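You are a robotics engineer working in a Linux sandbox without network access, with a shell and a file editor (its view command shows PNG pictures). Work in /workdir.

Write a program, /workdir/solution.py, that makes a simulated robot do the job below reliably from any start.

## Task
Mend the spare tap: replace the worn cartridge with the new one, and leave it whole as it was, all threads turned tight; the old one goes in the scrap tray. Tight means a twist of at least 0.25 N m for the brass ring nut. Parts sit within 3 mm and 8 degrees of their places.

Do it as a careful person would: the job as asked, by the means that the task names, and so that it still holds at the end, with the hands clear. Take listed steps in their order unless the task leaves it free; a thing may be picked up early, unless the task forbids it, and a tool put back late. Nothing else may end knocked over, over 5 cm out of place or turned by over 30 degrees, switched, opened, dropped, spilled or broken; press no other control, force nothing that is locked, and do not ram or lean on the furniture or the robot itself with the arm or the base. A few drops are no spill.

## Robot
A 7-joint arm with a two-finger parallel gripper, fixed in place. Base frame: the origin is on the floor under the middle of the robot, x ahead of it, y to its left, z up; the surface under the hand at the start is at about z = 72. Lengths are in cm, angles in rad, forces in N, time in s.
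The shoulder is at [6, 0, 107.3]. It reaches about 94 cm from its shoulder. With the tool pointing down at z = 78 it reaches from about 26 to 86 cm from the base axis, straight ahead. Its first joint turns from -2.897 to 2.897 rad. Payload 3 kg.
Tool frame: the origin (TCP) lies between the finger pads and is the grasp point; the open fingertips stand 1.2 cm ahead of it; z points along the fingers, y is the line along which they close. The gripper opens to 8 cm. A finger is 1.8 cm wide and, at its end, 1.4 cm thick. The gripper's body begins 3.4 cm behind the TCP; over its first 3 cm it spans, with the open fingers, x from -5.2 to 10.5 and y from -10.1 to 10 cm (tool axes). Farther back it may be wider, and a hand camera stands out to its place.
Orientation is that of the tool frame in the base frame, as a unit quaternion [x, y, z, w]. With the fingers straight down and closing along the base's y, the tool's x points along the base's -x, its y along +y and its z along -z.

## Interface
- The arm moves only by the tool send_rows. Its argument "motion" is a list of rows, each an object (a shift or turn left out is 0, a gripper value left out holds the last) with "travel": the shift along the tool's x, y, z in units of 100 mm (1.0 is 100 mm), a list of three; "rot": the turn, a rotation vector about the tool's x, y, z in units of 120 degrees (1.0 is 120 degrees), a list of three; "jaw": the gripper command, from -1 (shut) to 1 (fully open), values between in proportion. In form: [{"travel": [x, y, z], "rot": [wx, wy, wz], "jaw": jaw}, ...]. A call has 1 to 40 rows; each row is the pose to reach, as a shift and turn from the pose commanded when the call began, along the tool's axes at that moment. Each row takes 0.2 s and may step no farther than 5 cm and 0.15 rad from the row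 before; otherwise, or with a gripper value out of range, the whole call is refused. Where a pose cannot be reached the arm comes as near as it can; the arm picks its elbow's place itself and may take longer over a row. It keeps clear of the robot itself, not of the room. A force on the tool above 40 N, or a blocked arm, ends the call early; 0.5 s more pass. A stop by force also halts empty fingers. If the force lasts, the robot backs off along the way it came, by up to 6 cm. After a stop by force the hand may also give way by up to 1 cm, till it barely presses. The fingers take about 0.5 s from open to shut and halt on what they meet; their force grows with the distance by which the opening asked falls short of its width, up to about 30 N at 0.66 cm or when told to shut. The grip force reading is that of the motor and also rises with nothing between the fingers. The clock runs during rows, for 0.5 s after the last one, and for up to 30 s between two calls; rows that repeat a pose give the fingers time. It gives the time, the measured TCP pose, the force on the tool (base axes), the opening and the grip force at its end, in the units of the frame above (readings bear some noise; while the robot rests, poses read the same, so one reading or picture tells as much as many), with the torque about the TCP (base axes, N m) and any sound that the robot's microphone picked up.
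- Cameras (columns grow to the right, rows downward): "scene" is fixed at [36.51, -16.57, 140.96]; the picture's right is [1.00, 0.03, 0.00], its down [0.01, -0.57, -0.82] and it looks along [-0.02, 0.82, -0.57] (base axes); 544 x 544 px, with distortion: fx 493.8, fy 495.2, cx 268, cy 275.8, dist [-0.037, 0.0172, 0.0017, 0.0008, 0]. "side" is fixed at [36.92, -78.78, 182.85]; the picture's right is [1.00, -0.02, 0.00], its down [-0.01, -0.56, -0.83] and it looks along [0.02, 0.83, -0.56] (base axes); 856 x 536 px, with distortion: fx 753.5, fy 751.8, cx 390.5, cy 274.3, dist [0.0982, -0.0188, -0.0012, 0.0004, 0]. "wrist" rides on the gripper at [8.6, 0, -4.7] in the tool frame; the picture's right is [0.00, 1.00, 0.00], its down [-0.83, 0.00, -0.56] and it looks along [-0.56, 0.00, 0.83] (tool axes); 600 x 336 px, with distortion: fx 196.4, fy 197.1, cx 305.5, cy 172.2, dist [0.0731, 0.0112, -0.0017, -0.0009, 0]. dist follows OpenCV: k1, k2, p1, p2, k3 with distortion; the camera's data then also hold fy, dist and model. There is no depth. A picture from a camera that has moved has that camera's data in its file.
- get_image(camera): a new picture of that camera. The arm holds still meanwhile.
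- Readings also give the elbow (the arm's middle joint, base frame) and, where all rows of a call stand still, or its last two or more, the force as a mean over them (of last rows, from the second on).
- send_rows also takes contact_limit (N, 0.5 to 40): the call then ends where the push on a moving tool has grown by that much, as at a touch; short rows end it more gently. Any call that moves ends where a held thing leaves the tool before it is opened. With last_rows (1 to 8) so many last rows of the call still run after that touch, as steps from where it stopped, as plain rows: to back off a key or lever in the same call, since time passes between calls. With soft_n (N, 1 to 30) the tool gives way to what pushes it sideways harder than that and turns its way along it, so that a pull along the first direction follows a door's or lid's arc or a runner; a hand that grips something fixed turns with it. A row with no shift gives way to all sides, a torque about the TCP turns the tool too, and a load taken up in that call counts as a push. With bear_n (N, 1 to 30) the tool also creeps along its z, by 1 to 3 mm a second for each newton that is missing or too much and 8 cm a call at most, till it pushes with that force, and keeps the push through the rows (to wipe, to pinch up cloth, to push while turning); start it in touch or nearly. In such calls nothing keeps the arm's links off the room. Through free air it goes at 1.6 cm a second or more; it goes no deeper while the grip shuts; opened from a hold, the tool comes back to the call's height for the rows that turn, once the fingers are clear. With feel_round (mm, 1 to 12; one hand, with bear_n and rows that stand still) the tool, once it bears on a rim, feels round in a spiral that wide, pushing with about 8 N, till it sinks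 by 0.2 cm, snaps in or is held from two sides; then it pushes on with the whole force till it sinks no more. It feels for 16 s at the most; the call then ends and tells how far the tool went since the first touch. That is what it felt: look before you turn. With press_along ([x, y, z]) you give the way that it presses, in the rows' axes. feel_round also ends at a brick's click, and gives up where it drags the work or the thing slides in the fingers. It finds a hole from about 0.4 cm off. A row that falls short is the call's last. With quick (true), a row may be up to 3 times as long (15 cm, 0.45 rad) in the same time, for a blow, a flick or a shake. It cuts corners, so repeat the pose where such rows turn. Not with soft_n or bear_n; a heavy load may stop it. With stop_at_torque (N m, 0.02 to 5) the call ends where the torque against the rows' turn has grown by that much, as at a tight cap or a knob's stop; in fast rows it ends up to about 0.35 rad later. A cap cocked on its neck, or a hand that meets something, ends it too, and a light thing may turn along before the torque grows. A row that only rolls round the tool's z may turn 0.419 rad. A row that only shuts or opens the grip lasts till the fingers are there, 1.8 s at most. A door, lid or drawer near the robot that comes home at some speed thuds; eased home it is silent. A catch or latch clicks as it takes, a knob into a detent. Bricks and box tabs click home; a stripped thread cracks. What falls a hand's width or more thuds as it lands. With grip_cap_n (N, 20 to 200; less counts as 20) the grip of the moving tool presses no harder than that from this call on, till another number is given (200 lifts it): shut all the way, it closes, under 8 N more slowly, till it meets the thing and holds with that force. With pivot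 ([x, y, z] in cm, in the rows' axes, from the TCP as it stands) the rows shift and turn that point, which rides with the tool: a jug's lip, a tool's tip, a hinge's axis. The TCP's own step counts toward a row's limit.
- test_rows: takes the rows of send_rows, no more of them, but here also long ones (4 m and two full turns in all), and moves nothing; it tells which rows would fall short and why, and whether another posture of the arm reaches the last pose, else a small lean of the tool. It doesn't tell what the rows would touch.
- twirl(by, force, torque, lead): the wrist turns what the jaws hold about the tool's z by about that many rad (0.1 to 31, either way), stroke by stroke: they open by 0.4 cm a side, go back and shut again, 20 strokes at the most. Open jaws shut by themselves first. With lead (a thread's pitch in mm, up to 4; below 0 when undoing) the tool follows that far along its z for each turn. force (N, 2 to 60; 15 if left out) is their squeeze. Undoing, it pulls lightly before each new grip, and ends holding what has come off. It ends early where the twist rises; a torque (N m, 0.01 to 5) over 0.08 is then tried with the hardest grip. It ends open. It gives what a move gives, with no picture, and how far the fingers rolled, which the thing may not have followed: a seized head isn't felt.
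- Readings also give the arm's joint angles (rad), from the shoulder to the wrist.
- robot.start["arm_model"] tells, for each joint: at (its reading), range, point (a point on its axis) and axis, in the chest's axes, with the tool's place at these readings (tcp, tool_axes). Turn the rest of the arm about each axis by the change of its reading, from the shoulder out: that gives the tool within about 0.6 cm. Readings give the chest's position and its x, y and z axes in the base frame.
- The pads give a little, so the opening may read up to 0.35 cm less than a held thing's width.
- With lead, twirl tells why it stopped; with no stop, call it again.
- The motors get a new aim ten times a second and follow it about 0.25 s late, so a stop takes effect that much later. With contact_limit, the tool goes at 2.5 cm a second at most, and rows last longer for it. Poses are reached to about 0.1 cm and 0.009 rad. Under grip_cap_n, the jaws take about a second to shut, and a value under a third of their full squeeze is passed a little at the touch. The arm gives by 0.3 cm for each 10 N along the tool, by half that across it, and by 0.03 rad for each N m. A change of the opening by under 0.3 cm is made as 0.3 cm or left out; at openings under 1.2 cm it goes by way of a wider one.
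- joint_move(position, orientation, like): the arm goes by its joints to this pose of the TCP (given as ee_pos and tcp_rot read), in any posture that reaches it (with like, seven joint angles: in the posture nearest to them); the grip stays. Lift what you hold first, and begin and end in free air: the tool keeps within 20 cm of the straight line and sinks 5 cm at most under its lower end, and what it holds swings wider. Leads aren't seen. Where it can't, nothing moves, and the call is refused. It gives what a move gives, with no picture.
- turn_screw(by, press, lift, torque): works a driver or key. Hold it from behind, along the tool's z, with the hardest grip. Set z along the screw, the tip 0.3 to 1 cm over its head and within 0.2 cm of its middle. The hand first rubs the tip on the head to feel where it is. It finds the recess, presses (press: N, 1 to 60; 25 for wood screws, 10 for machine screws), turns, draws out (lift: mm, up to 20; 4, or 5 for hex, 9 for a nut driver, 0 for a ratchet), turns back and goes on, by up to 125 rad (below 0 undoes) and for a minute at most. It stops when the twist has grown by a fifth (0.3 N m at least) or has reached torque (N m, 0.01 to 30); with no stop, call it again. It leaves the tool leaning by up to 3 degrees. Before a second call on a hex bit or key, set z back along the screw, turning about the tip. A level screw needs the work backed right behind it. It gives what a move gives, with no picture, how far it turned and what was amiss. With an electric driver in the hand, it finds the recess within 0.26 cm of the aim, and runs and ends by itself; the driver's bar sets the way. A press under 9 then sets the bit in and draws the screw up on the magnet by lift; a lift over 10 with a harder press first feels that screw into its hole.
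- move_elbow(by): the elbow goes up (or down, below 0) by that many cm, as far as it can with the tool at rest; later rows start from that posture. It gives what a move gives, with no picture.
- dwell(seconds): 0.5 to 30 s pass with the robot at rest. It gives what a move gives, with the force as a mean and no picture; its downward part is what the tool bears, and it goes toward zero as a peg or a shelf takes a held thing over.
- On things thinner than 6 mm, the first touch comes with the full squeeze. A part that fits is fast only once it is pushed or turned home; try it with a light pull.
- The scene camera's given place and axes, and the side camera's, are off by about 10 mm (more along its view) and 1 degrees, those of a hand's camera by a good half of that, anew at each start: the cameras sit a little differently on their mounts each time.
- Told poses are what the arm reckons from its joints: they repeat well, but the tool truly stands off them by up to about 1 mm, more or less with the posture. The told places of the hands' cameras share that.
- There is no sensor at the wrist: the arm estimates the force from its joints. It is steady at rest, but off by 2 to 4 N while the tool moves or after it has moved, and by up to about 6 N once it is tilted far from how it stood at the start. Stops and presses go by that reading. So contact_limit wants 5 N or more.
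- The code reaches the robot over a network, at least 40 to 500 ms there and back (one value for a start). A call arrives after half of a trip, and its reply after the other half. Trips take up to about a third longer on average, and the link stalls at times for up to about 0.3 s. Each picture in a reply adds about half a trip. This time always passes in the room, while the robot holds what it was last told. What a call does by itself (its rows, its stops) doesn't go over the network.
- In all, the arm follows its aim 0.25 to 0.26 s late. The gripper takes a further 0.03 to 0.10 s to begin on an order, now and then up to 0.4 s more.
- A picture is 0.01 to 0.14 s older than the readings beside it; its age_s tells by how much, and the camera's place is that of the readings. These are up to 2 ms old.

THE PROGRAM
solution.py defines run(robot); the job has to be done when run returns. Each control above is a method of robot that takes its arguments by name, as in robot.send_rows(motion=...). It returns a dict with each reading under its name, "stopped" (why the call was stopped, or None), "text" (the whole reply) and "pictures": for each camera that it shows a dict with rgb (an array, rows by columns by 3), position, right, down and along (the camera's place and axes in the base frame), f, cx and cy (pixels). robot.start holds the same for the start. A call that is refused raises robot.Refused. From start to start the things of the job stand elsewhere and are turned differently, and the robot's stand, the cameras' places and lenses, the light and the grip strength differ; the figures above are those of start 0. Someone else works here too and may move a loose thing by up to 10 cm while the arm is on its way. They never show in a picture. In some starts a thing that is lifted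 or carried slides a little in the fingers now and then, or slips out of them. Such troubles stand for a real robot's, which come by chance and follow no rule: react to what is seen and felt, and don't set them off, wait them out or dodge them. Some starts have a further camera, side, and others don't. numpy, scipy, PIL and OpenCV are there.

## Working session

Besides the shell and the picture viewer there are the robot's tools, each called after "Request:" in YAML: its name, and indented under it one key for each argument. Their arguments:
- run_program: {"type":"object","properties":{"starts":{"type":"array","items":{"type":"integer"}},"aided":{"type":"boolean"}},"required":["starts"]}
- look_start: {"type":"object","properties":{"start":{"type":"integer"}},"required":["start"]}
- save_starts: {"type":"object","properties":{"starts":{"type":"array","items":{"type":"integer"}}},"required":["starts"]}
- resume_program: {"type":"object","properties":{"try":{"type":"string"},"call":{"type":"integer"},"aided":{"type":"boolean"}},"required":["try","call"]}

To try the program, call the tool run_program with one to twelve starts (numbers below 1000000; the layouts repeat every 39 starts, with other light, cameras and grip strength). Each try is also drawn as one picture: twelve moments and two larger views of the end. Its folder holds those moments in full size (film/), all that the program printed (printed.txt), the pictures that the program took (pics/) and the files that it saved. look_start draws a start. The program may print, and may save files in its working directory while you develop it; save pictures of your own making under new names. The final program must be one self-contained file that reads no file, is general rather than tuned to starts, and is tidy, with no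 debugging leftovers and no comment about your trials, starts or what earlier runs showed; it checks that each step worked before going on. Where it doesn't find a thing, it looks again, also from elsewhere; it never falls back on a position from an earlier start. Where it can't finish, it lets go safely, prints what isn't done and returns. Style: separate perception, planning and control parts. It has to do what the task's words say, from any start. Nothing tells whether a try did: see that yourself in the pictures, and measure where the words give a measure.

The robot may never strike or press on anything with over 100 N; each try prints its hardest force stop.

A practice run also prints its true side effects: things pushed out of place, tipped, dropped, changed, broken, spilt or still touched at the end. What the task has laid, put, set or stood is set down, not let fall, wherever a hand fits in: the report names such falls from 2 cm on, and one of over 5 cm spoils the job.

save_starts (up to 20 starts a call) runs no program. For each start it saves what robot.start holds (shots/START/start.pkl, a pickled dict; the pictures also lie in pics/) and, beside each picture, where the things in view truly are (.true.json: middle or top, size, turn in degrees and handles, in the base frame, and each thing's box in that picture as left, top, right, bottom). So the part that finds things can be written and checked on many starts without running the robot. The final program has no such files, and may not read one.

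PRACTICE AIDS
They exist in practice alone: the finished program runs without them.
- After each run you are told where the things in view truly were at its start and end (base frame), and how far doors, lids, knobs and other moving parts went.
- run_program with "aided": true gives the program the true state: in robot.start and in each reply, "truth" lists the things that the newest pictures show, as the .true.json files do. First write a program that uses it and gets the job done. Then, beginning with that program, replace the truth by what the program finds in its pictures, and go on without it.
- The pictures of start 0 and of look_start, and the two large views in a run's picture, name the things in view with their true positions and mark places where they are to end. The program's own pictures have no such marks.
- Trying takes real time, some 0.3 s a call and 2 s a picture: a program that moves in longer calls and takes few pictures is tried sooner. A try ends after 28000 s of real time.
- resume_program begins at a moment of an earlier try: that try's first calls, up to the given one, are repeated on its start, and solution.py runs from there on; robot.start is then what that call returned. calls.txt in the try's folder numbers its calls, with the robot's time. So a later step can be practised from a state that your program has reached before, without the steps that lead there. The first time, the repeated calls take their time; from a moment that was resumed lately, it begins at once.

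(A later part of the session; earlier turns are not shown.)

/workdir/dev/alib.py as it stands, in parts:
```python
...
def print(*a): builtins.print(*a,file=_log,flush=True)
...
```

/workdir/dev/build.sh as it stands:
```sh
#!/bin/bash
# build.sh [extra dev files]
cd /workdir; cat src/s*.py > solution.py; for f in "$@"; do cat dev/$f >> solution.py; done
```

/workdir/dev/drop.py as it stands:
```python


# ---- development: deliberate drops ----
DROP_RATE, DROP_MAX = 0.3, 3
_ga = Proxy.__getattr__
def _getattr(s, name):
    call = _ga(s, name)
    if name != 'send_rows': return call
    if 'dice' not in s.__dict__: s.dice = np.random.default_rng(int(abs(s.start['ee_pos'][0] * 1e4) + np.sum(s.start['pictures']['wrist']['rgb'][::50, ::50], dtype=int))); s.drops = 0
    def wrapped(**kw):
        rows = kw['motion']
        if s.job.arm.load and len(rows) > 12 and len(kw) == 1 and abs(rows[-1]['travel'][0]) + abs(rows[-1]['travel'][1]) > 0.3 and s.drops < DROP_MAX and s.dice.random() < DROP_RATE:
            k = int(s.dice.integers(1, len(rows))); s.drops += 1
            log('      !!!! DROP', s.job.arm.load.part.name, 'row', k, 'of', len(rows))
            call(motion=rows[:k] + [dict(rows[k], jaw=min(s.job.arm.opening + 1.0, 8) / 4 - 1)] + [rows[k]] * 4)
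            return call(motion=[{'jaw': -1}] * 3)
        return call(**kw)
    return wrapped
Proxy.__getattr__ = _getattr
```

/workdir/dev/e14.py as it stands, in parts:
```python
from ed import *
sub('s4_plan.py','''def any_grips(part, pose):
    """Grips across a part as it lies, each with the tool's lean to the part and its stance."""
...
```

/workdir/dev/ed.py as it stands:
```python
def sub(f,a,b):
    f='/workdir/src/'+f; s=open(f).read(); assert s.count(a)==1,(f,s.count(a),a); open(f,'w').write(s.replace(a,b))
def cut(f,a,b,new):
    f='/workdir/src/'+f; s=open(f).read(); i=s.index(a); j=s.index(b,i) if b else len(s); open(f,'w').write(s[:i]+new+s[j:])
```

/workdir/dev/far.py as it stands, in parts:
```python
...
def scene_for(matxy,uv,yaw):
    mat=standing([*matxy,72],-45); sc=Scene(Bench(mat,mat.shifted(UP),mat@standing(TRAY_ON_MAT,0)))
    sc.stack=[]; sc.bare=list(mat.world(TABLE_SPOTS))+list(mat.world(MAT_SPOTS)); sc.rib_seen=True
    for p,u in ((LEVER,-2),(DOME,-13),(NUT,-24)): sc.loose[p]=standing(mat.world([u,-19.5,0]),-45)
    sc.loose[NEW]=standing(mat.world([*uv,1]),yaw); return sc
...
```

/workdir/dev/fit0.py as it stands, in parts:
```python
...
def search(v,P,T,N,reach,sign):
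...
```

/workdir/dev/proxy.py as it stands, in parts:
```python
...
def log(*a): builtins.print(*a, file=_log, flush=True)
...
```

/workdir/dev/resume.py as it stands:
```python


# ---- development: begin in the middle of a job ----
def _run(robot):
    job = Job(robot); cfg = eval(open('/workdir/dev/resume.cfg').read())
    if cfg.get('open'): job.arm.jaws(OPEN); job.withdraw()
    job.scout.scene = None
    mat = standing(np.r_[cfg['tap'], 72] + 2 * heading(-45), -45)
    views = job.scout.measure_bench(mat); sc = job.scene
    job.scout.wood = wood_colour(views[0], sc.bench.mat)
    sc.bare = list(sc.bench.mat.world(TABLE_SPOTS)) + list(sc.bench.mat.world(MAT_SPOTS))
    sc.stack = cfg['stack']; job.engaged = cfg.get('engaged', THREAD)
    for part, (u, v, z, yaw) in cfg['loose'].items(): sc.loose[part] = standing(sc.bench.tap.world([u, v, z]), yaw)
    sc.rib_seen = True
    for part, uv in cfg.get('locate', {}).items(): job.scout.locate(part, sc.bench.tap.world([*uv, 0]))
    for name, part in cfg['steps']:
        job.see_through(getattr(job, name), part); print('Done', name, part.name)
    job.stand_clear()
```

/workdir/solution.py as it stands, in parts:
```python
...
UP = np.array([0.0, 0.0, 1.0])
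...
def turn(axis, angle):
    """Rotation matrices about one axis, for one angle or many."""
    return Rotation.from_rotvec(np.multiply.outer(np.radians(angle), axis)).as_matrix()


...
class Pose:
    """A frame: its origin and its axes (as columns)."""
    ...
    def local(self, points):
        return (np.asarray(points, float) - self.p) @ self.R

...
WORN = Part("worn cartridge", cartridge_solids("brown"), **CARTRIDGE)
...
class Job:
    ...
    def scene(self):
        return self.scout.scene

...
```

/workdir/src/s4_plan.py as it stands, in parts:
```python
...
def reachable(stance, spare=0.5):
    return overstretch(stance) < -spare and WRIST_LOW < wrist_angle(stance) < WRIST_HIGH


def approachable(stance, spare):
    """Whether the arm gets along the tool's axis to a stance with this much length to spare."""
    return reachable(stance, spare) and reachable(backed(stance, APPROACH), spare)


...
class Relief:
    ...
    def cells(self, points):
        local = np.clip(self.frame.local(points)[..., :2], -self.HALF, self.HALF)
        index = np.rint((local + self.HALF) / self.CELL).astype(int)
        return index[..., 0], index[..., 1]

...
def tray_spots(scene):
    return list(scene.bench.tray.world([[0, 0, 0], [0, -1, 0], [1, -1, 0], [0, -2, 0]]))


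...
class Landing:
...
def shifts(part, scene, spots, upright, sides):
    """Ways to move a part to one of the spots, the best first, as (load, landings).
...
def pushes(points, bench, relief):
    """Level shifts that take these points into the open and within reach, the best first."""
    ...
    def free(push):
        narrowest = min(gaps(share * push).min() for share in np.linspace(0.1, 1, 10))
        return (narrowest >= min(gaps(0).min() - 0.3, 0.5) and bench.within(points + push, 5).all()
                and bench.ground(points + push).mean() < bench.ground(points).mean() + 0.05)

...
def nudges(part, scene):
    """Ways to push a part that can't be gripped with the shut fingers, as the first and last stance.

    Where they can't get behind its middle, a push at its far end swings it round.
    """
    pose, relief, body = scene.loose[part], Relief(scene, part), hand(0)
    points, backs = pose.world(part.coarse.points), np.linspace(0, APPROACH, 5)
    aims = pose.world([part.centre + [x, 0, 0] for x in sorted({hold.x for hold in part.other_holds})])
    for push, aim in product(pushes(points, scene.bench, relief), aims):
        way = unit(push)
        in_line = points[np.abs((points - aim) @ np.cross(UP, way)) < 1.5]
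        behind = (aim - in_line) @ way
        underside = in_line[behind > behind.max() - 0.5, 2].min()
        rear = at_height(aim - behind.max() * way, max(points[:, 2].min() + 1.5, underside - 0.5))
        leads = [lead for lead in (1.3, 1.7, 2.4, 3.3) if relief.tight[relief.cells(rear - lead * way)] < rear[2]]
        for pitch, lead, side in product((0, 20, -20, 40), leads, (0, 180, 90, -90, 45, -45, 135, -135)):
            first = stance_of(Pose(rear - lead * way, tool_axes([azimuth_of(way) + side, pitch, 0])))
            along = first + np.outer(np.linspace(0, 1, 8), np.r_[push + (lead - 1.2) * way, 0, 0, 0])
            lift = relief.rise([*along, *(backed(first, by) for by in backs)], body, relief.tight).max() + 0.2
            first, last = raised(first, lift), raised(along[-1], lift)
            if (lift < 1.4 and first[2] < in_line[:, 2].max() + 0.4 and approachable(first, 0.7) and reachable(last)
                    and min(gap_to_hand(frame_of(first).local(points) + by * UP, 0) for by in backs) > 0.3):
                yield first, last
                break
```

Request:
run_program:
  starts: [1037,1040,1043,1045,1046,1047,1048,1049]
  aided: true

```text
start 1037: the program ran to its end; ended at 629 s after 312 calls; force stops 0; side effects: none; picture: runs/090_start1037/film.png
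truly, at the start (base frame, cm): new cartridge middle [33.0, 76.2, 76.5], turned -20.0 degrees; chrome dome middle [47.7, 67.5, 85.5], turned -45.0 degrees; chrome lever middle [50.6, 64.7, 89.0], turned -45.0 degrees; scrap tray top [58.7, 48.1, 73.4], turned -45.0 degrees
truly, at the end (base frame, cm): new cartridge middle [47.8, 67.5, 85.7], turned -46.0 degrees; chrome dome middle [47.9, 67.6, 85.5], turned -46.0 degrees; chrome lever middle [50.7, 64.7, 89.0], turned -46.0 degrees; worn cartridge middle [58.9, 48.0, 76.9], turned 0.0 degrees; scrap tray top [58.7, 48.1, 73.4], turned -45.0 degrees; spare tap middle [51.5, 63.8, 79.3], turned -46.0 degrees; green work board middle [49.2, 66.1, 72.5], turned -45.0 degrees; scrap tray middle [58.7, 48.1, 74.1], turned -45.0 degrees
Done: take off the lever
Done: take off the dome
Done: take off the ring nut
Done: put the worn cartridge in the scrap tray
Done: fit the new cartridge
The ring nut took a twist of about 0.53 N m.
Done: fit the ring nut
Done: fit the dome
The lever slipped out of the fingers.
Done: fit the lever

start 1040: the program ran to its end; ended at 705 s after 362 calls; force stops 0; side effects: none; picture: runs/090_start1040/film.png
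truly, at the start (base frame, cm): new cartridge middle [35.4, 78.5, 76.5], turned -152.0 degrees; chrome dome middle [47.7, 67.5, 85.5], turned -45.0 degrees; chrome lever middle [50.6, 64.7, 89.0], turned -45.0 degrees; scrap tray top [58.7, 48.1, 73.4], turned -45.0 degrees
truly, at the end (base frame, cm): new cartridge middle [47.8, 67.5, 85.7], turned -46.0 degrees; chrome dome middle [47.8, 67.6, 85.5], turned -61.0 degrees; chrome lever middle [50.6, 64.7, 89.0], turned -46.0 degrees; worn cartridge middle [58.7, 48.0, 76.9], turned 0.0 degrees; scrap tray top [58.7, 48.1, 73.4], turned -45.0 degrees; spare tap middle [51.4, 63.9, 79.3], turned -46.0 degrees; green work board middle [49.2, 66.1, 72.5], turned -45.0 degrees; scrap tray middle [58.7, 48.1, 74.1], turned -45.0 degrees
Done: take off the lever
Done: take off the dome
Done: take off the ring nut
Done: put the worn cartridge in the scrap tray
The new cartridge slipped out of the fingers.
Done: fit the new cartridge
The ring nut took a twist of about 0.64 N m.
Done: fit the ring nut
Done: fit the dome
The lever slipped out of the fingers.
The lever slipped out of the fingers.
Done: fit the lever

start 1043: the program ran to its end; ended at 646 s after 315 calls; force stops 0; side effects: none; picture: runs/090_start1043/film.png
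truly, at the start (base frame, cm): new cartridge middle [34.1, 63.0, 76.5], turned 29.0 degrees; chrome dome middle [47.7, 53.4, 85.5], turned -45.0 degrees; chrome lever middle [50.6, 50.5, 89.0], turned -45.0 degrees; scrap tray top [58.7, 33.9, 73.4], turned -45.0 degrees; scrap tray middle [58.7, 33.9, 74.1], turned -45.0 degrees; spare tap middle [51.4, 49.7, 79.3], turned -45.0 degrees
truly, at the end (base frame, cm): new cartridge middle [47.6, 53.4, 85.7], turned -45.0 degrees; chrome dome middle [47.7, 53.4, 85.5], turned -59.0 degrees; chrome lever middle [50.6, 50.5, 89.0], turned -45.0 degrees; worn cartridge middle [58.5, 33.7, 76.9], turned 1.0 degrees; scrap tray top [58.7, 33.9, 73.4], turned -45.0 degrees; spare tap middle [51.4, 49.7, 79.3], turned -45.0 degrees; green work board middle [49.1, 52.0, 72.5], turned -45.0 degrees; scrap tray middle [58.7, 33.9, 74.1], turned -45.0 degrees
Done: take off the lever
Done: take off the dome
Done: take off the ring nut
Done: put the worn cartridge in the scrap tray
Done: fit the new cartridge
The ring nut slipped out of the fingers.
The ring nut took a twist of about 0.39 N m.
Done: fit the ring nut
The dome slipped out of the fingers.
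The dome slipped out of the fingers.
Done: fit the dome
The lever slipped out of the fingers.
The lever is not seen where it was.
Done: fit the lever

start 1045: the program ran to its end; ended at 645 s after 329 calls; force stops 0; side effects: none; picture: runs/090_start1045/film.png
truly, at the start (base frame, cm): new cartridge middle [30.3, 71.9, 76.5], turned -178.0 degrees; chrome dome middle [40.7, 67.5, 85.5], turned -45.0 degrees; chrome lever middle [43.5, 64.7, 89.0], turned -45.0 degrees; scrap tray top [51.6, 48.1, 73.4], turned -45.0 degrees
truly, at the end (base frame, cm): new cartridge middle [40.6, 67.5, 85.7], turned -45.0 degrees; chrome dome middle [40.6, 67.6, 85.5], turned -51.0 degrees; chrome lever middle [43.5, 64.7, 89.0], turned -45.0 degrees; worn cartridge middle [51.7, 48.3, 76.9], turned 0.0 degrees; scrap tray top [51.6, 48.1, 73.4], turned -45.0 degrees; spare tap middle [44.4, 63.8, 79.3], turned -45.0 degrees; green work board middle [42.1, 66.1, 72.5], turned -45.0 degrees; scrap tray middle [51.6, 48.1, 74.1], turned -45.0 degrees
Done: take off the lever
Done: take off the dome
Done: take off the ring nut
Done: put the worn cartridge in the scrap tray
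The new cartridge is not seen where it was.
The new cartridge slipped out of the fingers.
Done: fit the new cartridge
The ring nut took a twist of about 0.60 N m.
Done: fit the ring nut
Done: fit the dome
The lever slipped out of the fingers.
The lever slipped out of the fingers.
Done: fit the lever

start 1046: the program ran to its end; ended at 885 s after 360 calls; force stops 0; side effects: none; picture: runs/090_start1046/film.png
truly, at the start (base frame, cm): new cartridge middle [32.9, 57.8, 76.5], turned -123.0 degrees; chrome dome middle [47.7, 46.3, 85.5], turned -45.0 degrees; chrome lever middle [50.6, 43.4, 89.0], turned -45.0 degrees; scrap tray top [58.7, 26.9, 73.4], turned -45.0 degrees; scrap tray middle [58.7, 26.9, 74.1], turned -45.0 degrees
truly, at the end (base frame, cm): new cartridge middle [47.7, 46.3, 85.7], turned -46.0 degrees; chrome dome middle [47.7, 46.4, 85.5], turned -46.0 degrees; chrome lever middle [50.6, 43.5, 89.0], turned -45.0 degrees; worn cartridge middle [58.8, 26.8, 76.9], turned 0.0 degrees; scrap tray top [58.7, 26.9, 73.4], turned -45.0 degrees; spare tap middle [51.4, 42.6, 79.3], turned -46.0 degrees; green work board middle [49.2, 44.9, 72.5], turned -45.0 degrees; scrap tray middle [58.7, 26.9, 74.1], turned -45.0 degrees
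Done: take off the lever
Done: take off the dome
Done: take off the ring nut
Done: put the worn cartridge in the scrap tray
Done: fit the new cartridge
The ring nut took a twist of about 0.62 N m.
Done: fit the ring nut
Done: fit the dome
The lever slipped out of the fingers.
Done: fit the lever

start 1047: the program ran to its end; ended at 602 s after 298 calls; force stops 1, the hardest at 40 N; side effects: none; picture: runs/090_start1047/film.png
truly, at the start (base frame, cm): new cartridge middle [41.6, 71.6, 76.5], turned -148.0 degrees; chrome dome middle [51.3, 64.0, 85.5], turned -45.0 degrees; chrome lever middle [54.1, 61.1, 89.0], turned -45.0 degrees; scrap tray top [62.2, 44.5, 73.4], turned -45.0 degrees
truly, at the end (base frame, cm): new cartridge middle [51.2, 64.1, 85.7], turned -44.0 degrees; chrome dome middle [51.2, 64.1, 85.5], turned -46.0 degrees; chrome lever middle [54.1, 61.2, 89.0], turned -46.0 degrees; worn cartridge middle [62.3, 44.9, 76.9], turned 0.0 degrees; scrap tray top [62.2, 44.6, 73.4], turned -45.0 degrees; spare tap middle [54.9, 60.4, 79.3], turned -45.0 degrees; green work board middle [52.7, 62.6, 72.5], turned -45.0 degrees; scrap tray middle [62.2, 44.6, 74.1], turned -45.0 degrees
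Done: take off the lever
Done: take off the dome
Done: take off the ring nut
Done: put the worn cartridge in the scrap tray
Done: fit the new cartridge
The ring nut took a twist of about 0.54 N m.
Done: fit the ring nut
Done: fit the dome
The lever slipped out of the fingers.
The lever is not seen where it was.
The lever is not seen where it was.
Done: fit the lever

start 1048: the program ran to its end; ended at 884 s after 397 calls; force stops 0; side effects: none; picture: runs/090_start1048/film.png
truly, at the start (base frame, cm): new cartridge middle [45.9, 68.0, 76.5], turned 13.0 degrees; chrome dome middle [54.8, 60.5, 85.5], turned -45.0 degrees; chrome lever middle [57.7, 57.6, 89.0], turned -45.0 degrees; scrap tray top [65.8, 41.0, 73.4], turned -45.0 degrees
truly, at the end (base frame, cm): new cartridge middle [54.6, 60.5, 85.7], turned -47.0 degrees; chrome dome middle [54.8, 60.5, 85.5], turned -47.0 degrees; chrome lever middle [57.6, 57.6, 89.0], turned -46.0 degrees; worn cartridge middle [65.6, 41.0, 76.9], turned 0.0 degrees; scrap tray top [65.8, 41.0, 73.4], turned -45.0 degrees; spare tap middle [58.4, 56.8, 79.3], turned -46.0 degrees; green work board middle [56.2, 59.0, 72.5], turned -45.0 degrees; scrap tray middle [65.8, 41.0, 74.1], turned -45.0 degrees
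The lever slipped out of the fingers.
The lever is not seen where it was.
Done: take off the lever
Done: take off the dome
Done: take off the ring nut
Done: put the worn cartridge in the scrap tray
Done: fit the new cartridge
The ring nut slipped out of the fingers.
The ring nut took a twist of about 0.55 N m.
Done: fit the ring nut
Done: fit the dome
The lever slipped out of the fingers.
Done: fit the lever

start 1049: the program ran to its end; ended at 694 s after 330 calls; force stops 0; side effects: none; picture: runs/090_start1049/film.png
truly, at the start (base frame, cm): new cartridge middle [38.7, 75.6, 76.5], turned -115.0 degrees; chrome dome middle [47.7, 67.5, 85.5], turned -45.0 degrees; chrome lever middle [50.6, 64.7, 89.0], turned -45.0 degrees; scrap tray top [58.7, 48.1, 73.4], turned -45.0 degrees
truly, at the end (base frame, cm): new cartridge middle [47.6, 67.6, 85.7], turned -47.0 degrees; chrome dome middle [47.6, 67.6, 85.5], turned -46.0 degrees; chrome lever middle [50.4, 64.7, 89.0], turned -45.0 degrees; worn cartridge middle [58.6, 48.2, 76.9], turned 0.0 degrees; scrap tray top [58.7, 48.1, 73.4], turned -45.0 degrees; spare tap middle [51.2, 63.8, 79.3], turned -46.0 degrees; green work board middle [49.1, 66.1, 72.5], turned -45.0 degrees; scrap tray middle [58.7, 48.1, 74.1], turned -45.0 degrees
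Done: take off the lever
Done: take off the dome
Done: take off the ring nut
Done: put the worn cartridge in the scrap tray
Done: fit the new cartridge
The ring nut took a twist of about 0.67 N m.
Done: fit the ring nut
Done: fit the dome
The lever slipped out of the fingers.
Done: fit the lever
```

```bash
cd /workdir && grep "tighten" runs/090_start1043/log.txt | sed -E 's/.*(roll|jaws|let_go)<[^ ]* +n([0-9]+) .* \[ *([-0-9]+) .* w ([0-9.]+) +(Tz [-0-9.]+).*/\1 \3 \4 \5/' | awk '{printf "%s/%s/%s  ", $2,$3,$5}'; echo; grep "ring nut" runs/090_start1043/log.txt | tail -1 | cut -c1-200;  grep "ring nut" runs/090_start1045/log.txt | tail -1 | cut -c1-200; grep -B3 -A2 "passed its limit" runs/090_start1047/log.txt | cut -c1-200; echo "dict(open=False, tap=[47.7,53.4], stack=[NEW,NUT,DOME], loose={WORN:(21.5,-6,0.4,0)}, locate={LEVER:(0,-19)}, steps=[('install',LEVER)])" > dev/resume.cfg; dev/build.sh proxy.py resume.py
```

```text
324/7.10/0.04  321/7.10/0.11  319/7.10/0.11  317/7.10/0.19  315/7.10/0.17  313/7.10/0.14  311/7.10/0.19  309/7.10/0.15  308/7.10/0.05  305/7.10/0.10  304/7.10/0.14  303/4.81/0.17  t351/roll<inch_round<tighten/[-0.03  t352/roll<inch_round<tighten/[-0.03  t353/roll<inch_round<tighten/[-0.03  t354/roll<inch_round<tighten/[  t355/roll<inch_round<tighten/[  t356/roll<inch_round<tighten/[  t356/roll<inch_round<tighten/[  t357/roll<inch_round<tighten/[  t358/roll<inch_round<tighten/[  t359/roll<inch_round<tighten/[  t360/roll<inch_round<tighten/[  t360/roll<inch_round<tighten/[  t361/roll<inch_round<tighten/[  t362/roll<inch_round<tighten/[  t363/roll<inch_round<tighten/[  t364/roll<inch_round<tighten/[  t365/roll<inch_round<tighten/[  t366/roll<inch_round<tighten/[  t366/roll<inch_round<tighten/[  t367/roll<inch_round<tighten/[  t368/roll<inch_round<tighten/[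  t369/roll<inch_round<tighten/[  t370/roll<inch_round<tighten/[  t370/roll<inch_round<tighten/[  t371/roll<inch_round<tighten/[  t372/roll<inch_round<tighten/[  t373/roll<inch_round<tighten/[  t374/roll<inch_round<tighten/[  t375/roll<inch_round<tighten/[  t376/roll<inch_round<tighten/[  t377/roll<inch_round<tighten/[  t377/roll<inch_round<tighten/[  t378/roll<inch_round<tighten/[  t379/roll<inch_round<tighten/[  t380/roll<inch_round<tighten/[  t381/roll<inch_round<tighten/[  t382/roll<inch_round<tighten/[  t382/roll<inch_round<tighten/[  t383/roll<inch_round<tighten/[  t384/roll<inch_round<tighten/[  223/7.99/0.13  
{'name': 'brass ring nut', 'centre': [47.7, 53.4, 85.2], 'size': [4.9, 4.9, 1.9], 'yaw': 107.0, 'tilt': 0, 'foot_top_z': [84.3, 86.2]}
{'name': 'brass ring nut', 'centre': [40.6, 67.5, 85.2], 'size': [4.9, 4.9, 1.9], 'yaw': 166.0, 'tilt': 0, 'foot_top_z': [84.3, 86.2]}
289 t583 feel<insert<install          n15 [-0.   -0.03 90.18] [135   0   0] q3 -5 q7 98 F[0 0 0] w 4.37 off[0.16 0.   0.  ] tilt 1  stopped in row 10: the force on the tool changed by as much  
290 t587 insert<install<see_through   n3 [ 0.25 -0.01 88.76] [135   0   0] q3 -5 q7 98 F[-1  0  1] w 4.37 off[ 0.13 -0.03  0.07] tilt 0  stopped in row 3: it sank and bears again, or is held from t ['
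291 t589 press_home<install<see_through n10 [ 0.27  0.02 88.72] [135   0   0] q3 -5 q7 98 F[-2 -2 15] w 4.37 off[ 0.15 -0.05  0.02] tilt 0   
292 t592 press_home<install<see_through n10 [ 0.28 -0.03 88.48] [135   0   0] q3 -5 q7 98 F[-2 -1 -1] w 4.37 off[ 0.16 -0.   -0.14] tilt 0  stopped in row 9: the force on the tool passed its limit at 
293 t593 jaws<let_go<press_home       n3 [ 0.33  0.06 88.38] [135   0   0] q3 -5 q7 98 F[-2 -2  2] w 7.49    
294 t595 withdraw<install<see_through n5 [ 0.31  0.08 95.39] [135   0   0] q3 -5 q7 98 F[-2  0  0] w 7.49    
```

Request:
resume_program:
  try: "087_start1043"
  call: 249
  aided: true

```text
start 1043: the program ran to its end; ended at 748 s after 62 calls; force stops 0; side effects: none; picture: runs/091_start1043/film.png
truly, at the start (base frame, cm): new cartridge middle [34.1, 63.0, 76.5], turned 29.0 degrees; chrome dome middle [47.7, 53.4, 85.5], turned -45.0 degrees; chrome lever middle [50.6, 50.5, 89.0], turned -45.0 degrees; scrap tray top [58.7, 33.9, 73.4], turned -45.0 degrees; scrap tray middle [58.7, 33.9, 74.1], turned -45.0 degrees; spare tap middle [51.4, 49.7, 79.3], turned -45.0 degrees
truly, at the end (base frame, cm): new cartridge middle [47.6, 53.4, 85.7], turned -45.0 degrees; chrome dome middle [47.7, 53.4, 85.5], turned -45.0 degrees; chrome lever middle [50.6, 50.5, 89.0], turned -45.0 degrees; worn cartridge middle [58.5, 33.7, 76.9], turned 0.0 degrees; scrap tray top [58.7, 33.9, 73.4], turned -45.0 degrees; spare tap middle [51.4, 49.7, 79.3], turned -45.0 degrees; green work board middle [49.1, 52.0, 72.5], turned -45.0 degrees; scrap tray middle [58.7, 33.9, 74.1], turned -45.0 degrees
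The lever slipped out of the fingers.
Done install lever
```

```bash
cd /workdir && dev/build.sh; cat > dev/tz.py <<'E'
import sys,re
for r in sys.argv[1:]:
    L=[l for l in open(r+'/log.txt') if 'Tz' in l and 'tighten' in l]
    print(r,' '.join('%s%s'%('' if float(re.search(r' w ([\d.]+)',l).group(1))<5 else 'e',re.search(r'Tz ([-\d.]+)',l).group(1).replace('0.','.')) for l in L))
E
python dev/tz.py runs/090_start1043 runs/090_start1045 runs/090_start1037; grep "twirl\|screw_down" runs/090_start1043/log.txt | cut -c1-260; sed -n 1,8p runs/091_start1043/log.txt | cut -c1-150
```

```text
runs/090_start1043 e.04 e.11 e.11 e.19 e.17 e.14 e.19 e.15 e.05 e.10 e.14 .17 .07 .15 .11 .16 .10 .10 -.05 -.02 -.01 -.05 -.01 -.04 .04 .05 .07 .04 .08 .15 .15 .09 .10 .05 .09 .04 .10 .11 .13 -.02 .07 .11 .17 .12 .28 .27 .47 .50 .49 .56 .48 .56 e.13
runs/090_start1045 e-.12 e-.12 e-.11 e-.08 e-.12 e-.08 e-.03 e-.11 e-.05 e-.03 e-.08 -.15 -.02 -.08 -.20 -.17 .03 -.10 .01 -.11 -.17 .00 -.07 -.05 .03 -.13 -.14 -.18 .07 -.12 -.14 -.06 -.04 -.05 -.17 -.13 -.02 -.01 -.15 -.10 -.11 -.12 -.06 -.18 -.13 -.18 -.09 -.15 -.08 -.12 -.16 -.20 -.11 -.08 -.05 .04 -.07 -.08 -.08 -.08 -.04 -.13 -.22 -.03 -.05 .15 .46 .58 e.03
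runs/090_start1037 e.04 e.08 e.02 e-.08 e-.03 e.04 e.01 e.03 e.05 e.06 e.14 .11 .07 .12 .06 .09 .06 .14 .15 .10 -.06 .09 .11 .13 .11 .04 .01 .11 .11 .07 .05 -.06 -.04 .01 .05 -.01 .04 .08 .03 .01 .05 .02 .07 .05 .06 .04 .10 .07 .01 -.04 .10 .14 .06 .21 .15 .16 .13 .26 .24 .34 .28 .36 .47 .60 .53 e.02
127 t267 jaws<let_go<screw_down       n3 [ 0.07  0.01 86.  ] [225   1   0] q3 -2 q7 6 F[ 1 -1  0] w 7.99    
128 t268 travel<measure_tap<screw_down n5 [ 0.05 -0.01 95.98] [225   0   0] q3 -1 q7 7 F[ 0  0 -2] w 7.99    
130 t270 travel<screw_down<install    n3 [-0.08 -0.02 89.88] [225   0   0] q3 -1 q7 6 F[ 0  0 -2] w 7.99    
131 t272 feel<screw_down<install      n6 [-0.01  0.02 86.61] [225   0   0] q3 -1 q7 7 F[ 0 -1 -2] w 7.99    
132 t338 twirl<screw_down<install     n0 [-0.08 -0.09 85.93] [104   0  -1] q3 -17 q7 119 F[ 0 -1 -4] w 7.10    ['fingers rolled: 17.802', 'strokes: 7']
133 t340 roll<tighten<screw_down      n10 [-0.07 -0.06 85.98] [324   0   1] q3 25 q7 -79 F[ 0  0 -2] w 7.10  Tz 0.04  
  1 t618 travel<measure_bench<_run    n10 [ -0.02 -23.03  95.77] [225 -17   0] q3 23 q7 -153 F[-1  0 -2] w 7.99    ['out of reach, approached as far a
  2 t619 travel<measure_bench<_run    n3 [  0.01 -23.05  96.28] [225 -18   0] q3 25 q7 -153 F[ 0  1 -2] w 7.99    ['out of reach, approached as far as
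  3 t625 straighten<travel<measure_bench n0 [  0.01 -23.04  96.25] [225 -18   0] q3 -43 q7 35 F[ 0  0 -2] w 7.99    
  4 t628 travel<measure_bench<_run    n11 [ -1.85 -13.22 113.37] [239   0   0] q3 -51 q7 -2 F[-1 -2  0] w 7.99    
  5 t630 straighten<travel<measure_bench n0 [ -1.82 -13.22 113.38] [239   0   0] q3 -3 q7 -3 F[-1  0 -1] w 7.99    
  6 t632 travel<measure_bench<_run    n6 [  1.94  -7.97 104.98] [225   0   0] q3 -4 q7 5 F[ 1  0 -1] w 7.99    
  7     pic p000_measure_bench
  8 t634 travel<measure_bench<_run    n5 [ 0.07 -8.09 94.96] [225   0   0] q3 -3 q7 8 F[ 0  0 -2] w 7.99    
```

```bash
cd /workdir && cp -r src src_bak_092 && dev/build.sh && cp solution.py solution_final_092.py && python dev/unused.py && dev/build.sh proxy.py drop.py
```

```text
def run
1733 lines
```

Request:
run_program:
  starts: [1012,1013,1014,1032,1050,1051]
  aided: true

```text
start 1012: the program ran to its end; ended at 1015 s after 442 calls; force stops 0; side effects: none; picture: runs/092_start1012/film.png
truly, at the start (base frame, cm): new cartridge middle [35.7, 62.2, 76.5], turned -20.0 degrees; chrome dome middle [47.7, 53.4, 85.5], turned -45.0 degrees; chrome lever middle [50.6, 50.5, 89.0], turned -45.0 degrees; scrap tray top [58.7, 33.9, 73.4], turned -45.0 degrees
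truly, at the end (base frame, cm): new cartridge middle [47.7, 53.4, 85.7], turned -45.0 degrees; chrome dome middle [47.7, 53.5, 85.5], turned -39.0 degrees; chrome lever middle [50.6, 50.6, 89.0], turned -45.0 degrees; worn cartridge middle [58.7, 34.0, 76.9], turned 0.0 degrees; scrap tray top [58.7, 34.0, 73.4], turned -45.0 degrees; spare tap middle [51.4, 49.7, 79.3], turned -45.0 degrees; green work board middle [49.2, 52.0, 72.5], turned -45.0 degrees; scrap tray middle [58.7, 34.0, 74.1], turned -45.0 degrees
Done: take off the lever
The dome slipped out of the fingers.
The dome is not seen where it was.
The dome slipped out of the fingers.
The dome is not seen where it was.
The dome slipped out of the fingers.
The dome is not seen where it was.
The dome slipped out of the fingers.
The dome slipped out of the fingers.
The dome is not seen where it was.
Done: take off the dome
Done: take off the ring nut
Done: put the worn cartridge in the scrap tray
Done: fit the new cartridge
The ring nut took a twist of about 0.49 N m.
Done: fit the ring nut
Done: fit the dome
Done: fit the lever

start 1013: the program ran to its end; ended at 808 s after 381 calls; force stops 0; side effects: none; picture: runs/092_start1013/film.png
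truly, at the start (base frame, cm): new cartridge middle [35.5, 71.8, 76.5], turned -82.0 degrees; chrome dome middle [47.7, 60.5, 85.5], turned -45.0 degrees; chrome lever middle [50.6, 57.6, 89.0], turned -45.0 degrees; scrap tray top [58.7, 41.0, 73.4], turned -45.0 degrees
truly, at the end (base frame, cm): new cartridge middle [47.6, 60.4, 85.7], turned -44.0 degrees; chrome dome middle [47.6, 60.5, 85.5], turned -37.0 degrees; chrome lever middle [50.6, 57.6, 89.0], turned -45.0 degrees; worn cartridge middle [58.7, 41.0, 76.9], turned 0.0 degrees; scrap tray top [58.7, 41.0, 73.4], turned -45.0 degrees; spare tap middle [51.4, 56.8, 79.3], turned -45.0 degrees; green work board middle [49.2, 59.0, 72.5], turned -45.0 degrees; scrap tray middle [58.7, 41.0, 74.1], turned -45.0 degrees
Done: take off the lever
Done: take off the dome
The ring nut slipped out of the fingers.
Done: take off the ring nut
The worn cartridge slipped out of the fingers.
Done: put the worn cartridge in the scrap tray
The new cartridge slipped out of the fingers.
Done: fit the new cartridge
The ring nut slipped out of the fingers.
The ring nut slipped out of the fingers.
The ring nut slipped out of the fingers.
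The ring nut slipped out of the fingers.
The ring nut took a twist of about 0.63 N m.
Done: fit the ring nut
Done: fit the dome
Done: fit the lever

start 1014: the program ran to its end; ended at 664 s after 294 calls; force stops 0; side effects: none; picture: runs/092_start1014/film.png
truly, at the start (base frame, cm): new cartridge middle [27.2, 68.1, 76.5], turned -5.0 degrees; chrome dome middle [40.7, 60.5, 85.5], turned -45.0 degrees; chrome lever middle [43.5, 57.6, 89.0], turned -45.0 degrees; scrap tray top [51.6, 41.0, 73.4], turned -45.0 degrees; spare tap middle [44.4, 56.7, 79.3], turned -45.0 degrees
truly, at the end (base frame, cm): new cartridge middle [40.6, 60.5, 85.7], turned -44.0 degrees; chrome dome middle [40.7, 60.5, 85.5], turned -165.0 degrees; chrome lever middle [43.5, 57.6, 89.0], turned -45.0 degrees; worn cartridge middle [52.1, 39.8, 75.1], turned 1.0 degrees; scrap tray top [51.6, 41.0, 73.4], turned -45.0 degrees; spare tap middle [44.4, 56.8, 79.3], turned -45.0 degrees; green work board middle [42.1, 59.1, 72.5], turned -45.0 degrees; scrap tray middle [51.6, 41.0, 74.1], turned -45.0 degrees
The lever slipped out of the fingers.
The lever is not seen where it was.
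Done: take off the lever
The dome slipped out of the fingers.
Done: take off the dome
Done: take off the ring nut
The worn cartridge slipped out of the fingers.
Done: put the worn cartridge in the scrap tray
Done: fit the new cartridge
The ring nut took a twist of about 0.60 N m.
Done: fit the ring nut
Done: fit the dome
Done: fit the lever

start 1032: the program ran to its end; ended at 1006 s after 412 calls; force stops 0; side effects: none; picture: runs/092_start1032/film.png
truly, at the start (base frame, cm): new cartridge middle [41.4, 68.1, 76.5], turned -5.0 degrees; chrome dome middle [54.8, 60.5, 85.5], turned -45.0 degrees; chrome lever middle [57.7, 57.6, 89.0], turned -45.0 degrees; scrap tray top [65.8, 41.0, 73.4], turned -45.0 degrees
truly, at the end (base frame, cm): new cartridge middle [54.6, 60.4, 85.7], turned -45.0 degrees; chrome dome middle [54.7, 60.4, 85.5], turned 170.0 degrees; chrome lever middle [57.6, 57.6, 89.0], turned -45.0 degrees; worn cartridge middle [65.8, 41.0, 76.9], turned 0.0 degrees; scrap tray top [65.7, 41.0, 73.4], turned -45.0 degrees; spare tap middle [58.4, 56.7, 79.3], turned -45.0 degrees; green work board middle [56.2, 59.0, 72.5], turned -45.0 degrees; scrap tray middle [65.7, 41.0, 74.1], turned -45.0 degrees
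The lever slipped out of the fingers.
The lever slipped out of the fingers.
The lever slipped out of the fingers.
Done: take off the lever
Done: take off the dome
Done: take off the ring nut
Done: put the worn cartridge in the scrap tray
Done: fit the new cartridge
The ring nut took a twist of about 0.43 N m.
Done: fit the ring nut
The dome is not seen where it was.
Done: fit the dome
Done: fit the lever

start 1050: the program ran to its end; ended at 578 s after 268 calls; force stops 0; side effects: none; picture: runs/092_start1050/film.png
truly, at the start (base frame, cm): new cartridge middle [38.2, 68.8, 76.5], turned 15.0 degrees; chrome dome middle [47.7, 60.5, 85.5], turned -45.0 degrees; chrome lever middle [50.6, 57.6, 89.0], turned -45.0 degrees; scrap tray top [58.7, 41.0, 73.4], turned -45.0 degrees; spare tap middle [51.4, 56.7, 79.3], turned -45.0 degrees; green work board middle [49.1, 59.0, 72.5], turned -45.0 degrees
truly, at the end (base frame, cm): new cartridge middle [47.7, 60.4, 85.7], turned -45.0 degrees; chrome dome middle [47.7, 60.5, 85.5], turned -46.0 degrees; chrome lever middle [50.6, 57.6, 89.0], turned -45.0 degrees; worn cartridge middle [58.8, 41.1, 76.9], turned 0.0 degrees; scrap tray top [58.7, 41.0, 73.4], turned -45.0 degrees; spare tap middle [51.4, 56.8, 79.3], turned -45.0 degrees; green work board middle [49.2, 59.0, 72.5], turned -45.0 degrees; scrap tray middle [58.7, 41.0, 74.1], turned -45.0 degrees; tap leaflet middle [61.5, 80.3, 85.3], turned -44.0 degrees
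The lever slipped out of the fingers.
Done: take off the lever
Done: take off the dome
The ring nut slipped out of the fingers.
The ring nut slipped out of the fingers.
Done: take off the ring nut
Done: put the worn cartridge in the scrap tray
Done: fit the new cartridge
The ring nut took a twist of about 0.56 N m.
Done: fit the ring nut
Done: fit the dome
Done: fit the lever

start 1051: the program ran to its end; ended at 883 s after 282 calls; force stops 0; side effects: tap worn was dropped, not set down; picture: runs/092_start1051/film.png
truly, at the start (base frame, cm): new cartridge middle [35.7, 62.2, 76.5], turned -20.0 degrees; chrome dome middle [47.7, 53.4, 85.5], turned -45.0 degrees; chrome lever middle [50.6, 50.5, 89.0], turned -45.0 degrees; scrap tray top [58.7, 33.9, 73.4], turned -45.0 degrees
truly, at the end (base frame, cm): new cartridge middle [35.7, 62.2, 76.5], turned -20.0 degrees; brass ring nut middle [49.5, 24.0, 73.0], turned 84.0 degrees; chrome dome middle [26.2, 47.3, 73.3], turned -45.0 degrees; chrome lever middle [36.8, 36.6, 74.2], turned -46.0 degrees; worn cartridge middle [50.0, 40.0, 74.8], turned 49.0 degrees; scrap tray top [58.7, 33.9, 73.4], turned -45.0 degrees; spare tap middle [51.4, 49.7, 79.3], turned -45.0 degrees; green work board middle [49.1, 52.0, 72.5], turned -45.0 degrees; scrap tray middle [58.7, 33.9, 74.1], turned -45.0 degrees
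Done: take off the lever
Done: take off the dome
Done: take off the ring nut
The worn cartridge slipped out of the fingers.
Stopped: the worn cartridge would not go where it should. Not done: put the worn cartridge in the scrap tray; fit the new cartridge; fit the ring nut; fit the dome; fit the lever
```

```bash
cd /workdir && dev/build.sh; for r in runs/092_start*; do echo "$r nudges: $(grep -c 'feel<nudge' $r/log.txt) drops: $(grep -c DROP $r/log.txt)"; done
```

```text
runs/092_start1012 nudges: 0 drops: 3
runs/092_start1013 nudges: 0 drops: 3
runs/092_start1014 nudges: 2 drops: 3
runs/092_start1032 nudges: 0 drops: 3
runs/092_start1050 nudges: 0 drops: 3
runs/092_start1051 nudges: 0 drops: 1
```

```bash
cd /workdir && r=runs/092_start1051; L=$(grep -n "DROP" $r/log.txt | tail -1 | cut -d: -f1); tail -n +$L $r/log.txt | grep "DROP\|feel<\|## locate\|close_on\|clear_away\|test" | cut -c1-170 | head -24; tail -6 $r/log.txt | cut -c1-180
```

```text
      !!!! DROP worn cartridge row 10 of 15
      ## locate worn cartridge at [14.4  -7.76  1.75] yaw -132 tilt 90 | err [-0.21 -0.02  0.  ] yaw -91 tilt 90 rib True 2.5s
      ## clear_away [] False LOST? 0.0s
      ## clear_away [] False LOST? 0.0s
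      ## locate worn cartridge at [14.41 -7.72  1.76] yaw -132 tilt 90 | err [-0.21 -0.02 -0.  ] yaw -91 tilt 90 rib True 2.8s
      ## clear_away [] False LOST? 0.0s
      ## clear_away [] False LOST? 0.0s
      ## locate worn cartridge at [14.36 -7.71  1.77] yaw -132 tilt 90 | err [-0.22  0.04 -0.  ] yaw -91 tilt 90 rib True 2.6s
      ## clear_away [] False LOST? 0.0s
      ## clear_away [] False LOST? 0.0s
      ## locate worn cartridge at [14.36 -7.68  1.77] yaw -132 tilt 90 | err [-0.21  0.04 -0.  ] yaw -91 tilt 90 rib True 2.5s
      ## clear_away [] False LOST? 0.0s
      ## clear_away [] False LOST? 0.0s
      ## locate worn cartridge at [14.35 -7.69  1.75] yaw -132 tilt 90 | err [-0.22  0.05 -0.  ] yaw -91 tilt 90 rib True 2.6s
      ## clear_away [] False LOST? 0.0s
      ## clear_away [] False LOST? 0.0s
      ## locate worn cartridge at [14.35 -7.71  1.77] yaw -132 tilt 90 | err [-0.22  0.05  0.  ] yaw -91 tilt 90 rib True 2.6s
      ## clear_away [] False LOST? 0.0s
      ## clear_away [] False LOST? 0.0s
      ## locate worn cartridge at [14.34 -7.76  1.76] yaw -133 tilt 90 | err [-0.25  0.04  0.  ] yaw -92 tilt 90 rib True 2.5s
      ## clear_away [] False LOST? 0.0s
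      ## clear_away [] False LOST? 0.0s
      ## locate worn cartridge at [14.36 -7.69  1.76] yaw -132 tilt 90 | err [-0.22  0.04 -0.  ] yaw -91 tilt 90 rib True 2.2s
      ## clear_away [] False LOST? 0.0s
{'name': 'chrome lever', 'centre': [36.8, 36.6, 74.2], 'size': [12.5, 4.4, 4.3], 'yaw': -46.0, 'tilt': 0, 'foot_top_z': [72.0, 76.3]}
{'name': 'chrome dome', 'centre': [26.2, 47.3, 73.3], 'size': [5.5, 5.5, 2.6], 'yaw': -45.0, 'tilt': 0, 'foot_top_z': [72.0, 74.6]}
{'name': 'brass ring nut', 'centre': [49.5, 24.0, 73.0], 'size': [4.9, 4.9, 1.9], 'yaw': 84.0, 'tilt': 0, 'foot_top_z': [72.0, 73.9]}
{'name': 'worn cartridge', 'centre': [50.0, 40.0, 74.8], 'size': [3.5, 3.7, 6.9], 'yaw': 49.0, 'tilt': 90, 'foot_top_z': [72.4, 77.2]}
{'name': 'new cartridge', 'centre': [35.7, 62.2, 76.5], 'size': [3.5, 3.7, 6.9], 'yaw': -20.0, 'tilt': 0, 'foot_top_z': [73.0, 79.9]}
{'name': 'spare tap', 'centre': [51.4, 49.7, 79.3], 'size': [23.5, 12.0, 12.6], 'yaw': -45.0, 'tilt': 0, 'foot_top_z': [73.0, 85.6]}
```

View /workdir/runs/092_start1051/film.png

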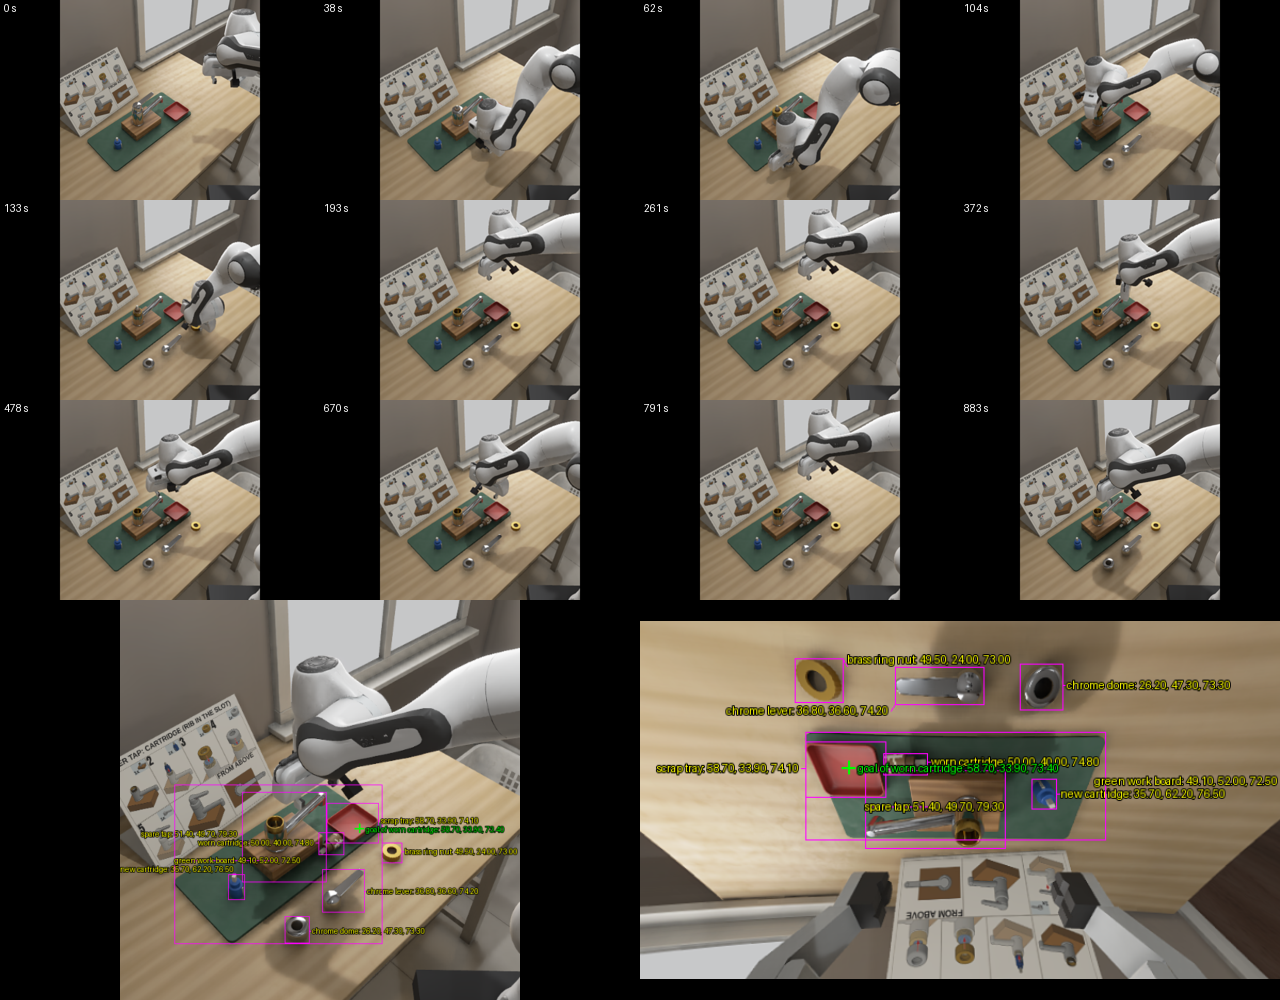

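```bash
cd /workdir/dev && python - <<'E'
from ed import *
f='s4_plan.py'
sub(f,"    for push, aim in product(pushes(points, scene.bench, relief), aims):","    for most_lift, push, aim in product((1.4, 2.8), pushes(points, scene.bench, relief), aims):")
sub(f,"relief.tight[relief.cells(rear - lead * way)] < rear[2]]","free(rear - lead * way, most_lift)]")
sub(f,"""        leads = [lead for lead in (1.3, 1.7, 2.4, 3.3) if free(rear - lead * way, most_lift)]
""","""        leads = [lead for lead in (1.3, 1.7, 2.4, 3.3)
                 if relief.tight[relief.cells(rear - lead * way)] < rear[2] + most_lift - 1.4]
""")
sub(f,"""            if (lift < 1.4 and first[2] < in_line[:, 2].max() + 0.4 and approachable(first, 0.7) and reachable(last)
""","""            low_enough = lift < most_lift and first[2] < in_line[:, 2].max() + 0.4
            if (low_enough and approachable(first, 0.7) and reachable(last)
""")
sub(f,"Where they can't get behind its middle, a push at its far end swings it round.","Low pushes come first. Where the fingers can't get behind its middle, one at its far end swings it round.")
E
./build.sh; awk 'length>120' ../solution.py; cat > near4.py <<'E'
from far import *
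from multiprocessing import Pool
def case(a):
    u,v,az=a; part=WORN
    sc=scene_for((49.1,52.0),(-16,0),0); sc.stack=[]; T=sc.bench.tap
    sc.loose[part]=pose=T@Pose(np.array([u,v,1.76]),turn(UP,az)@turn([0,1,0],90)@turn(UP,90)); t=time.time()
    s=next(shifts(part,sc,tray_spots(sc),False,range(0,360,15)),None)
    g=next(nudges(part,sc),None)
    return a,'grip' if s else '-',(T.local(g[0][:3]),T.local(g[1][:3]),g[0][3:]) if g else None,'%.0fs'%(time.time()-t)
if __name__=='__main__':
    cs=[(14.36,-7.7,183),(12,-7.8,180),(8,-7.8,180),(5,-7.8,180),(2,-7.8,180),(-2,-7.8,180),(8.5,-7.8,0),(3,-7.8,0),(13,-5,270),(13,-9,90),(14.3,-9,180),(13.5,-7,220)]
    for r in Pool(4).imap(case,cs): print(*r)
E
OMP_NUM_THREADS=1 python near4.py
```

```text
(14.36, -7.7, 183) - (array([16.2, -6.7,  3.8]), array([ 7.1, -9.2,  3.8]), array([240., -20.,  -0.])) 13s
(12, -7.8, 180) - (array([14.4, -7.8,  3.6]), array([10.2, -7.8,  3.6]), array([225.,   0.,   0.])) 14s
(8, -7.8, 180) - None 9s
(5, -7.8, 180) - None 8s
(2, -7.8, 180) - None 10s
(-2, -7.8, 180) grip (array([-10.2,  -7.8,   3.8]), array([-7.1, -7.8,  3.8]), array([405.,  -0.,   0.])) 17s
(8.5, -7.8, 0) - (array([  7.5, -11. ,   1.4]), array([10. , -8.5,  1.4]), array([225.,   0.,   0.])) 7s
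(3, -7.8, 0) - None 11s
(13, -5, 270) grip (array([ 13. , -13.2,   1.4]), array([ 13. , -10.1,   1.4]), array([225.,   0.,   0.])) 3s
(13, -9, 90) - None 2s
(14.3, -9, 180) - (array([15. , -6.1,  3.8]), array([ 10.7, -10.4,   3.8]), array([225., -20.,   0.])) 6s
(13.5, -7, 220) grip (array([15.1, -5.1,  3.8]), array([ 10.1, -10.2,   3.8]), array([225., -20.,   0.])) 4s
```

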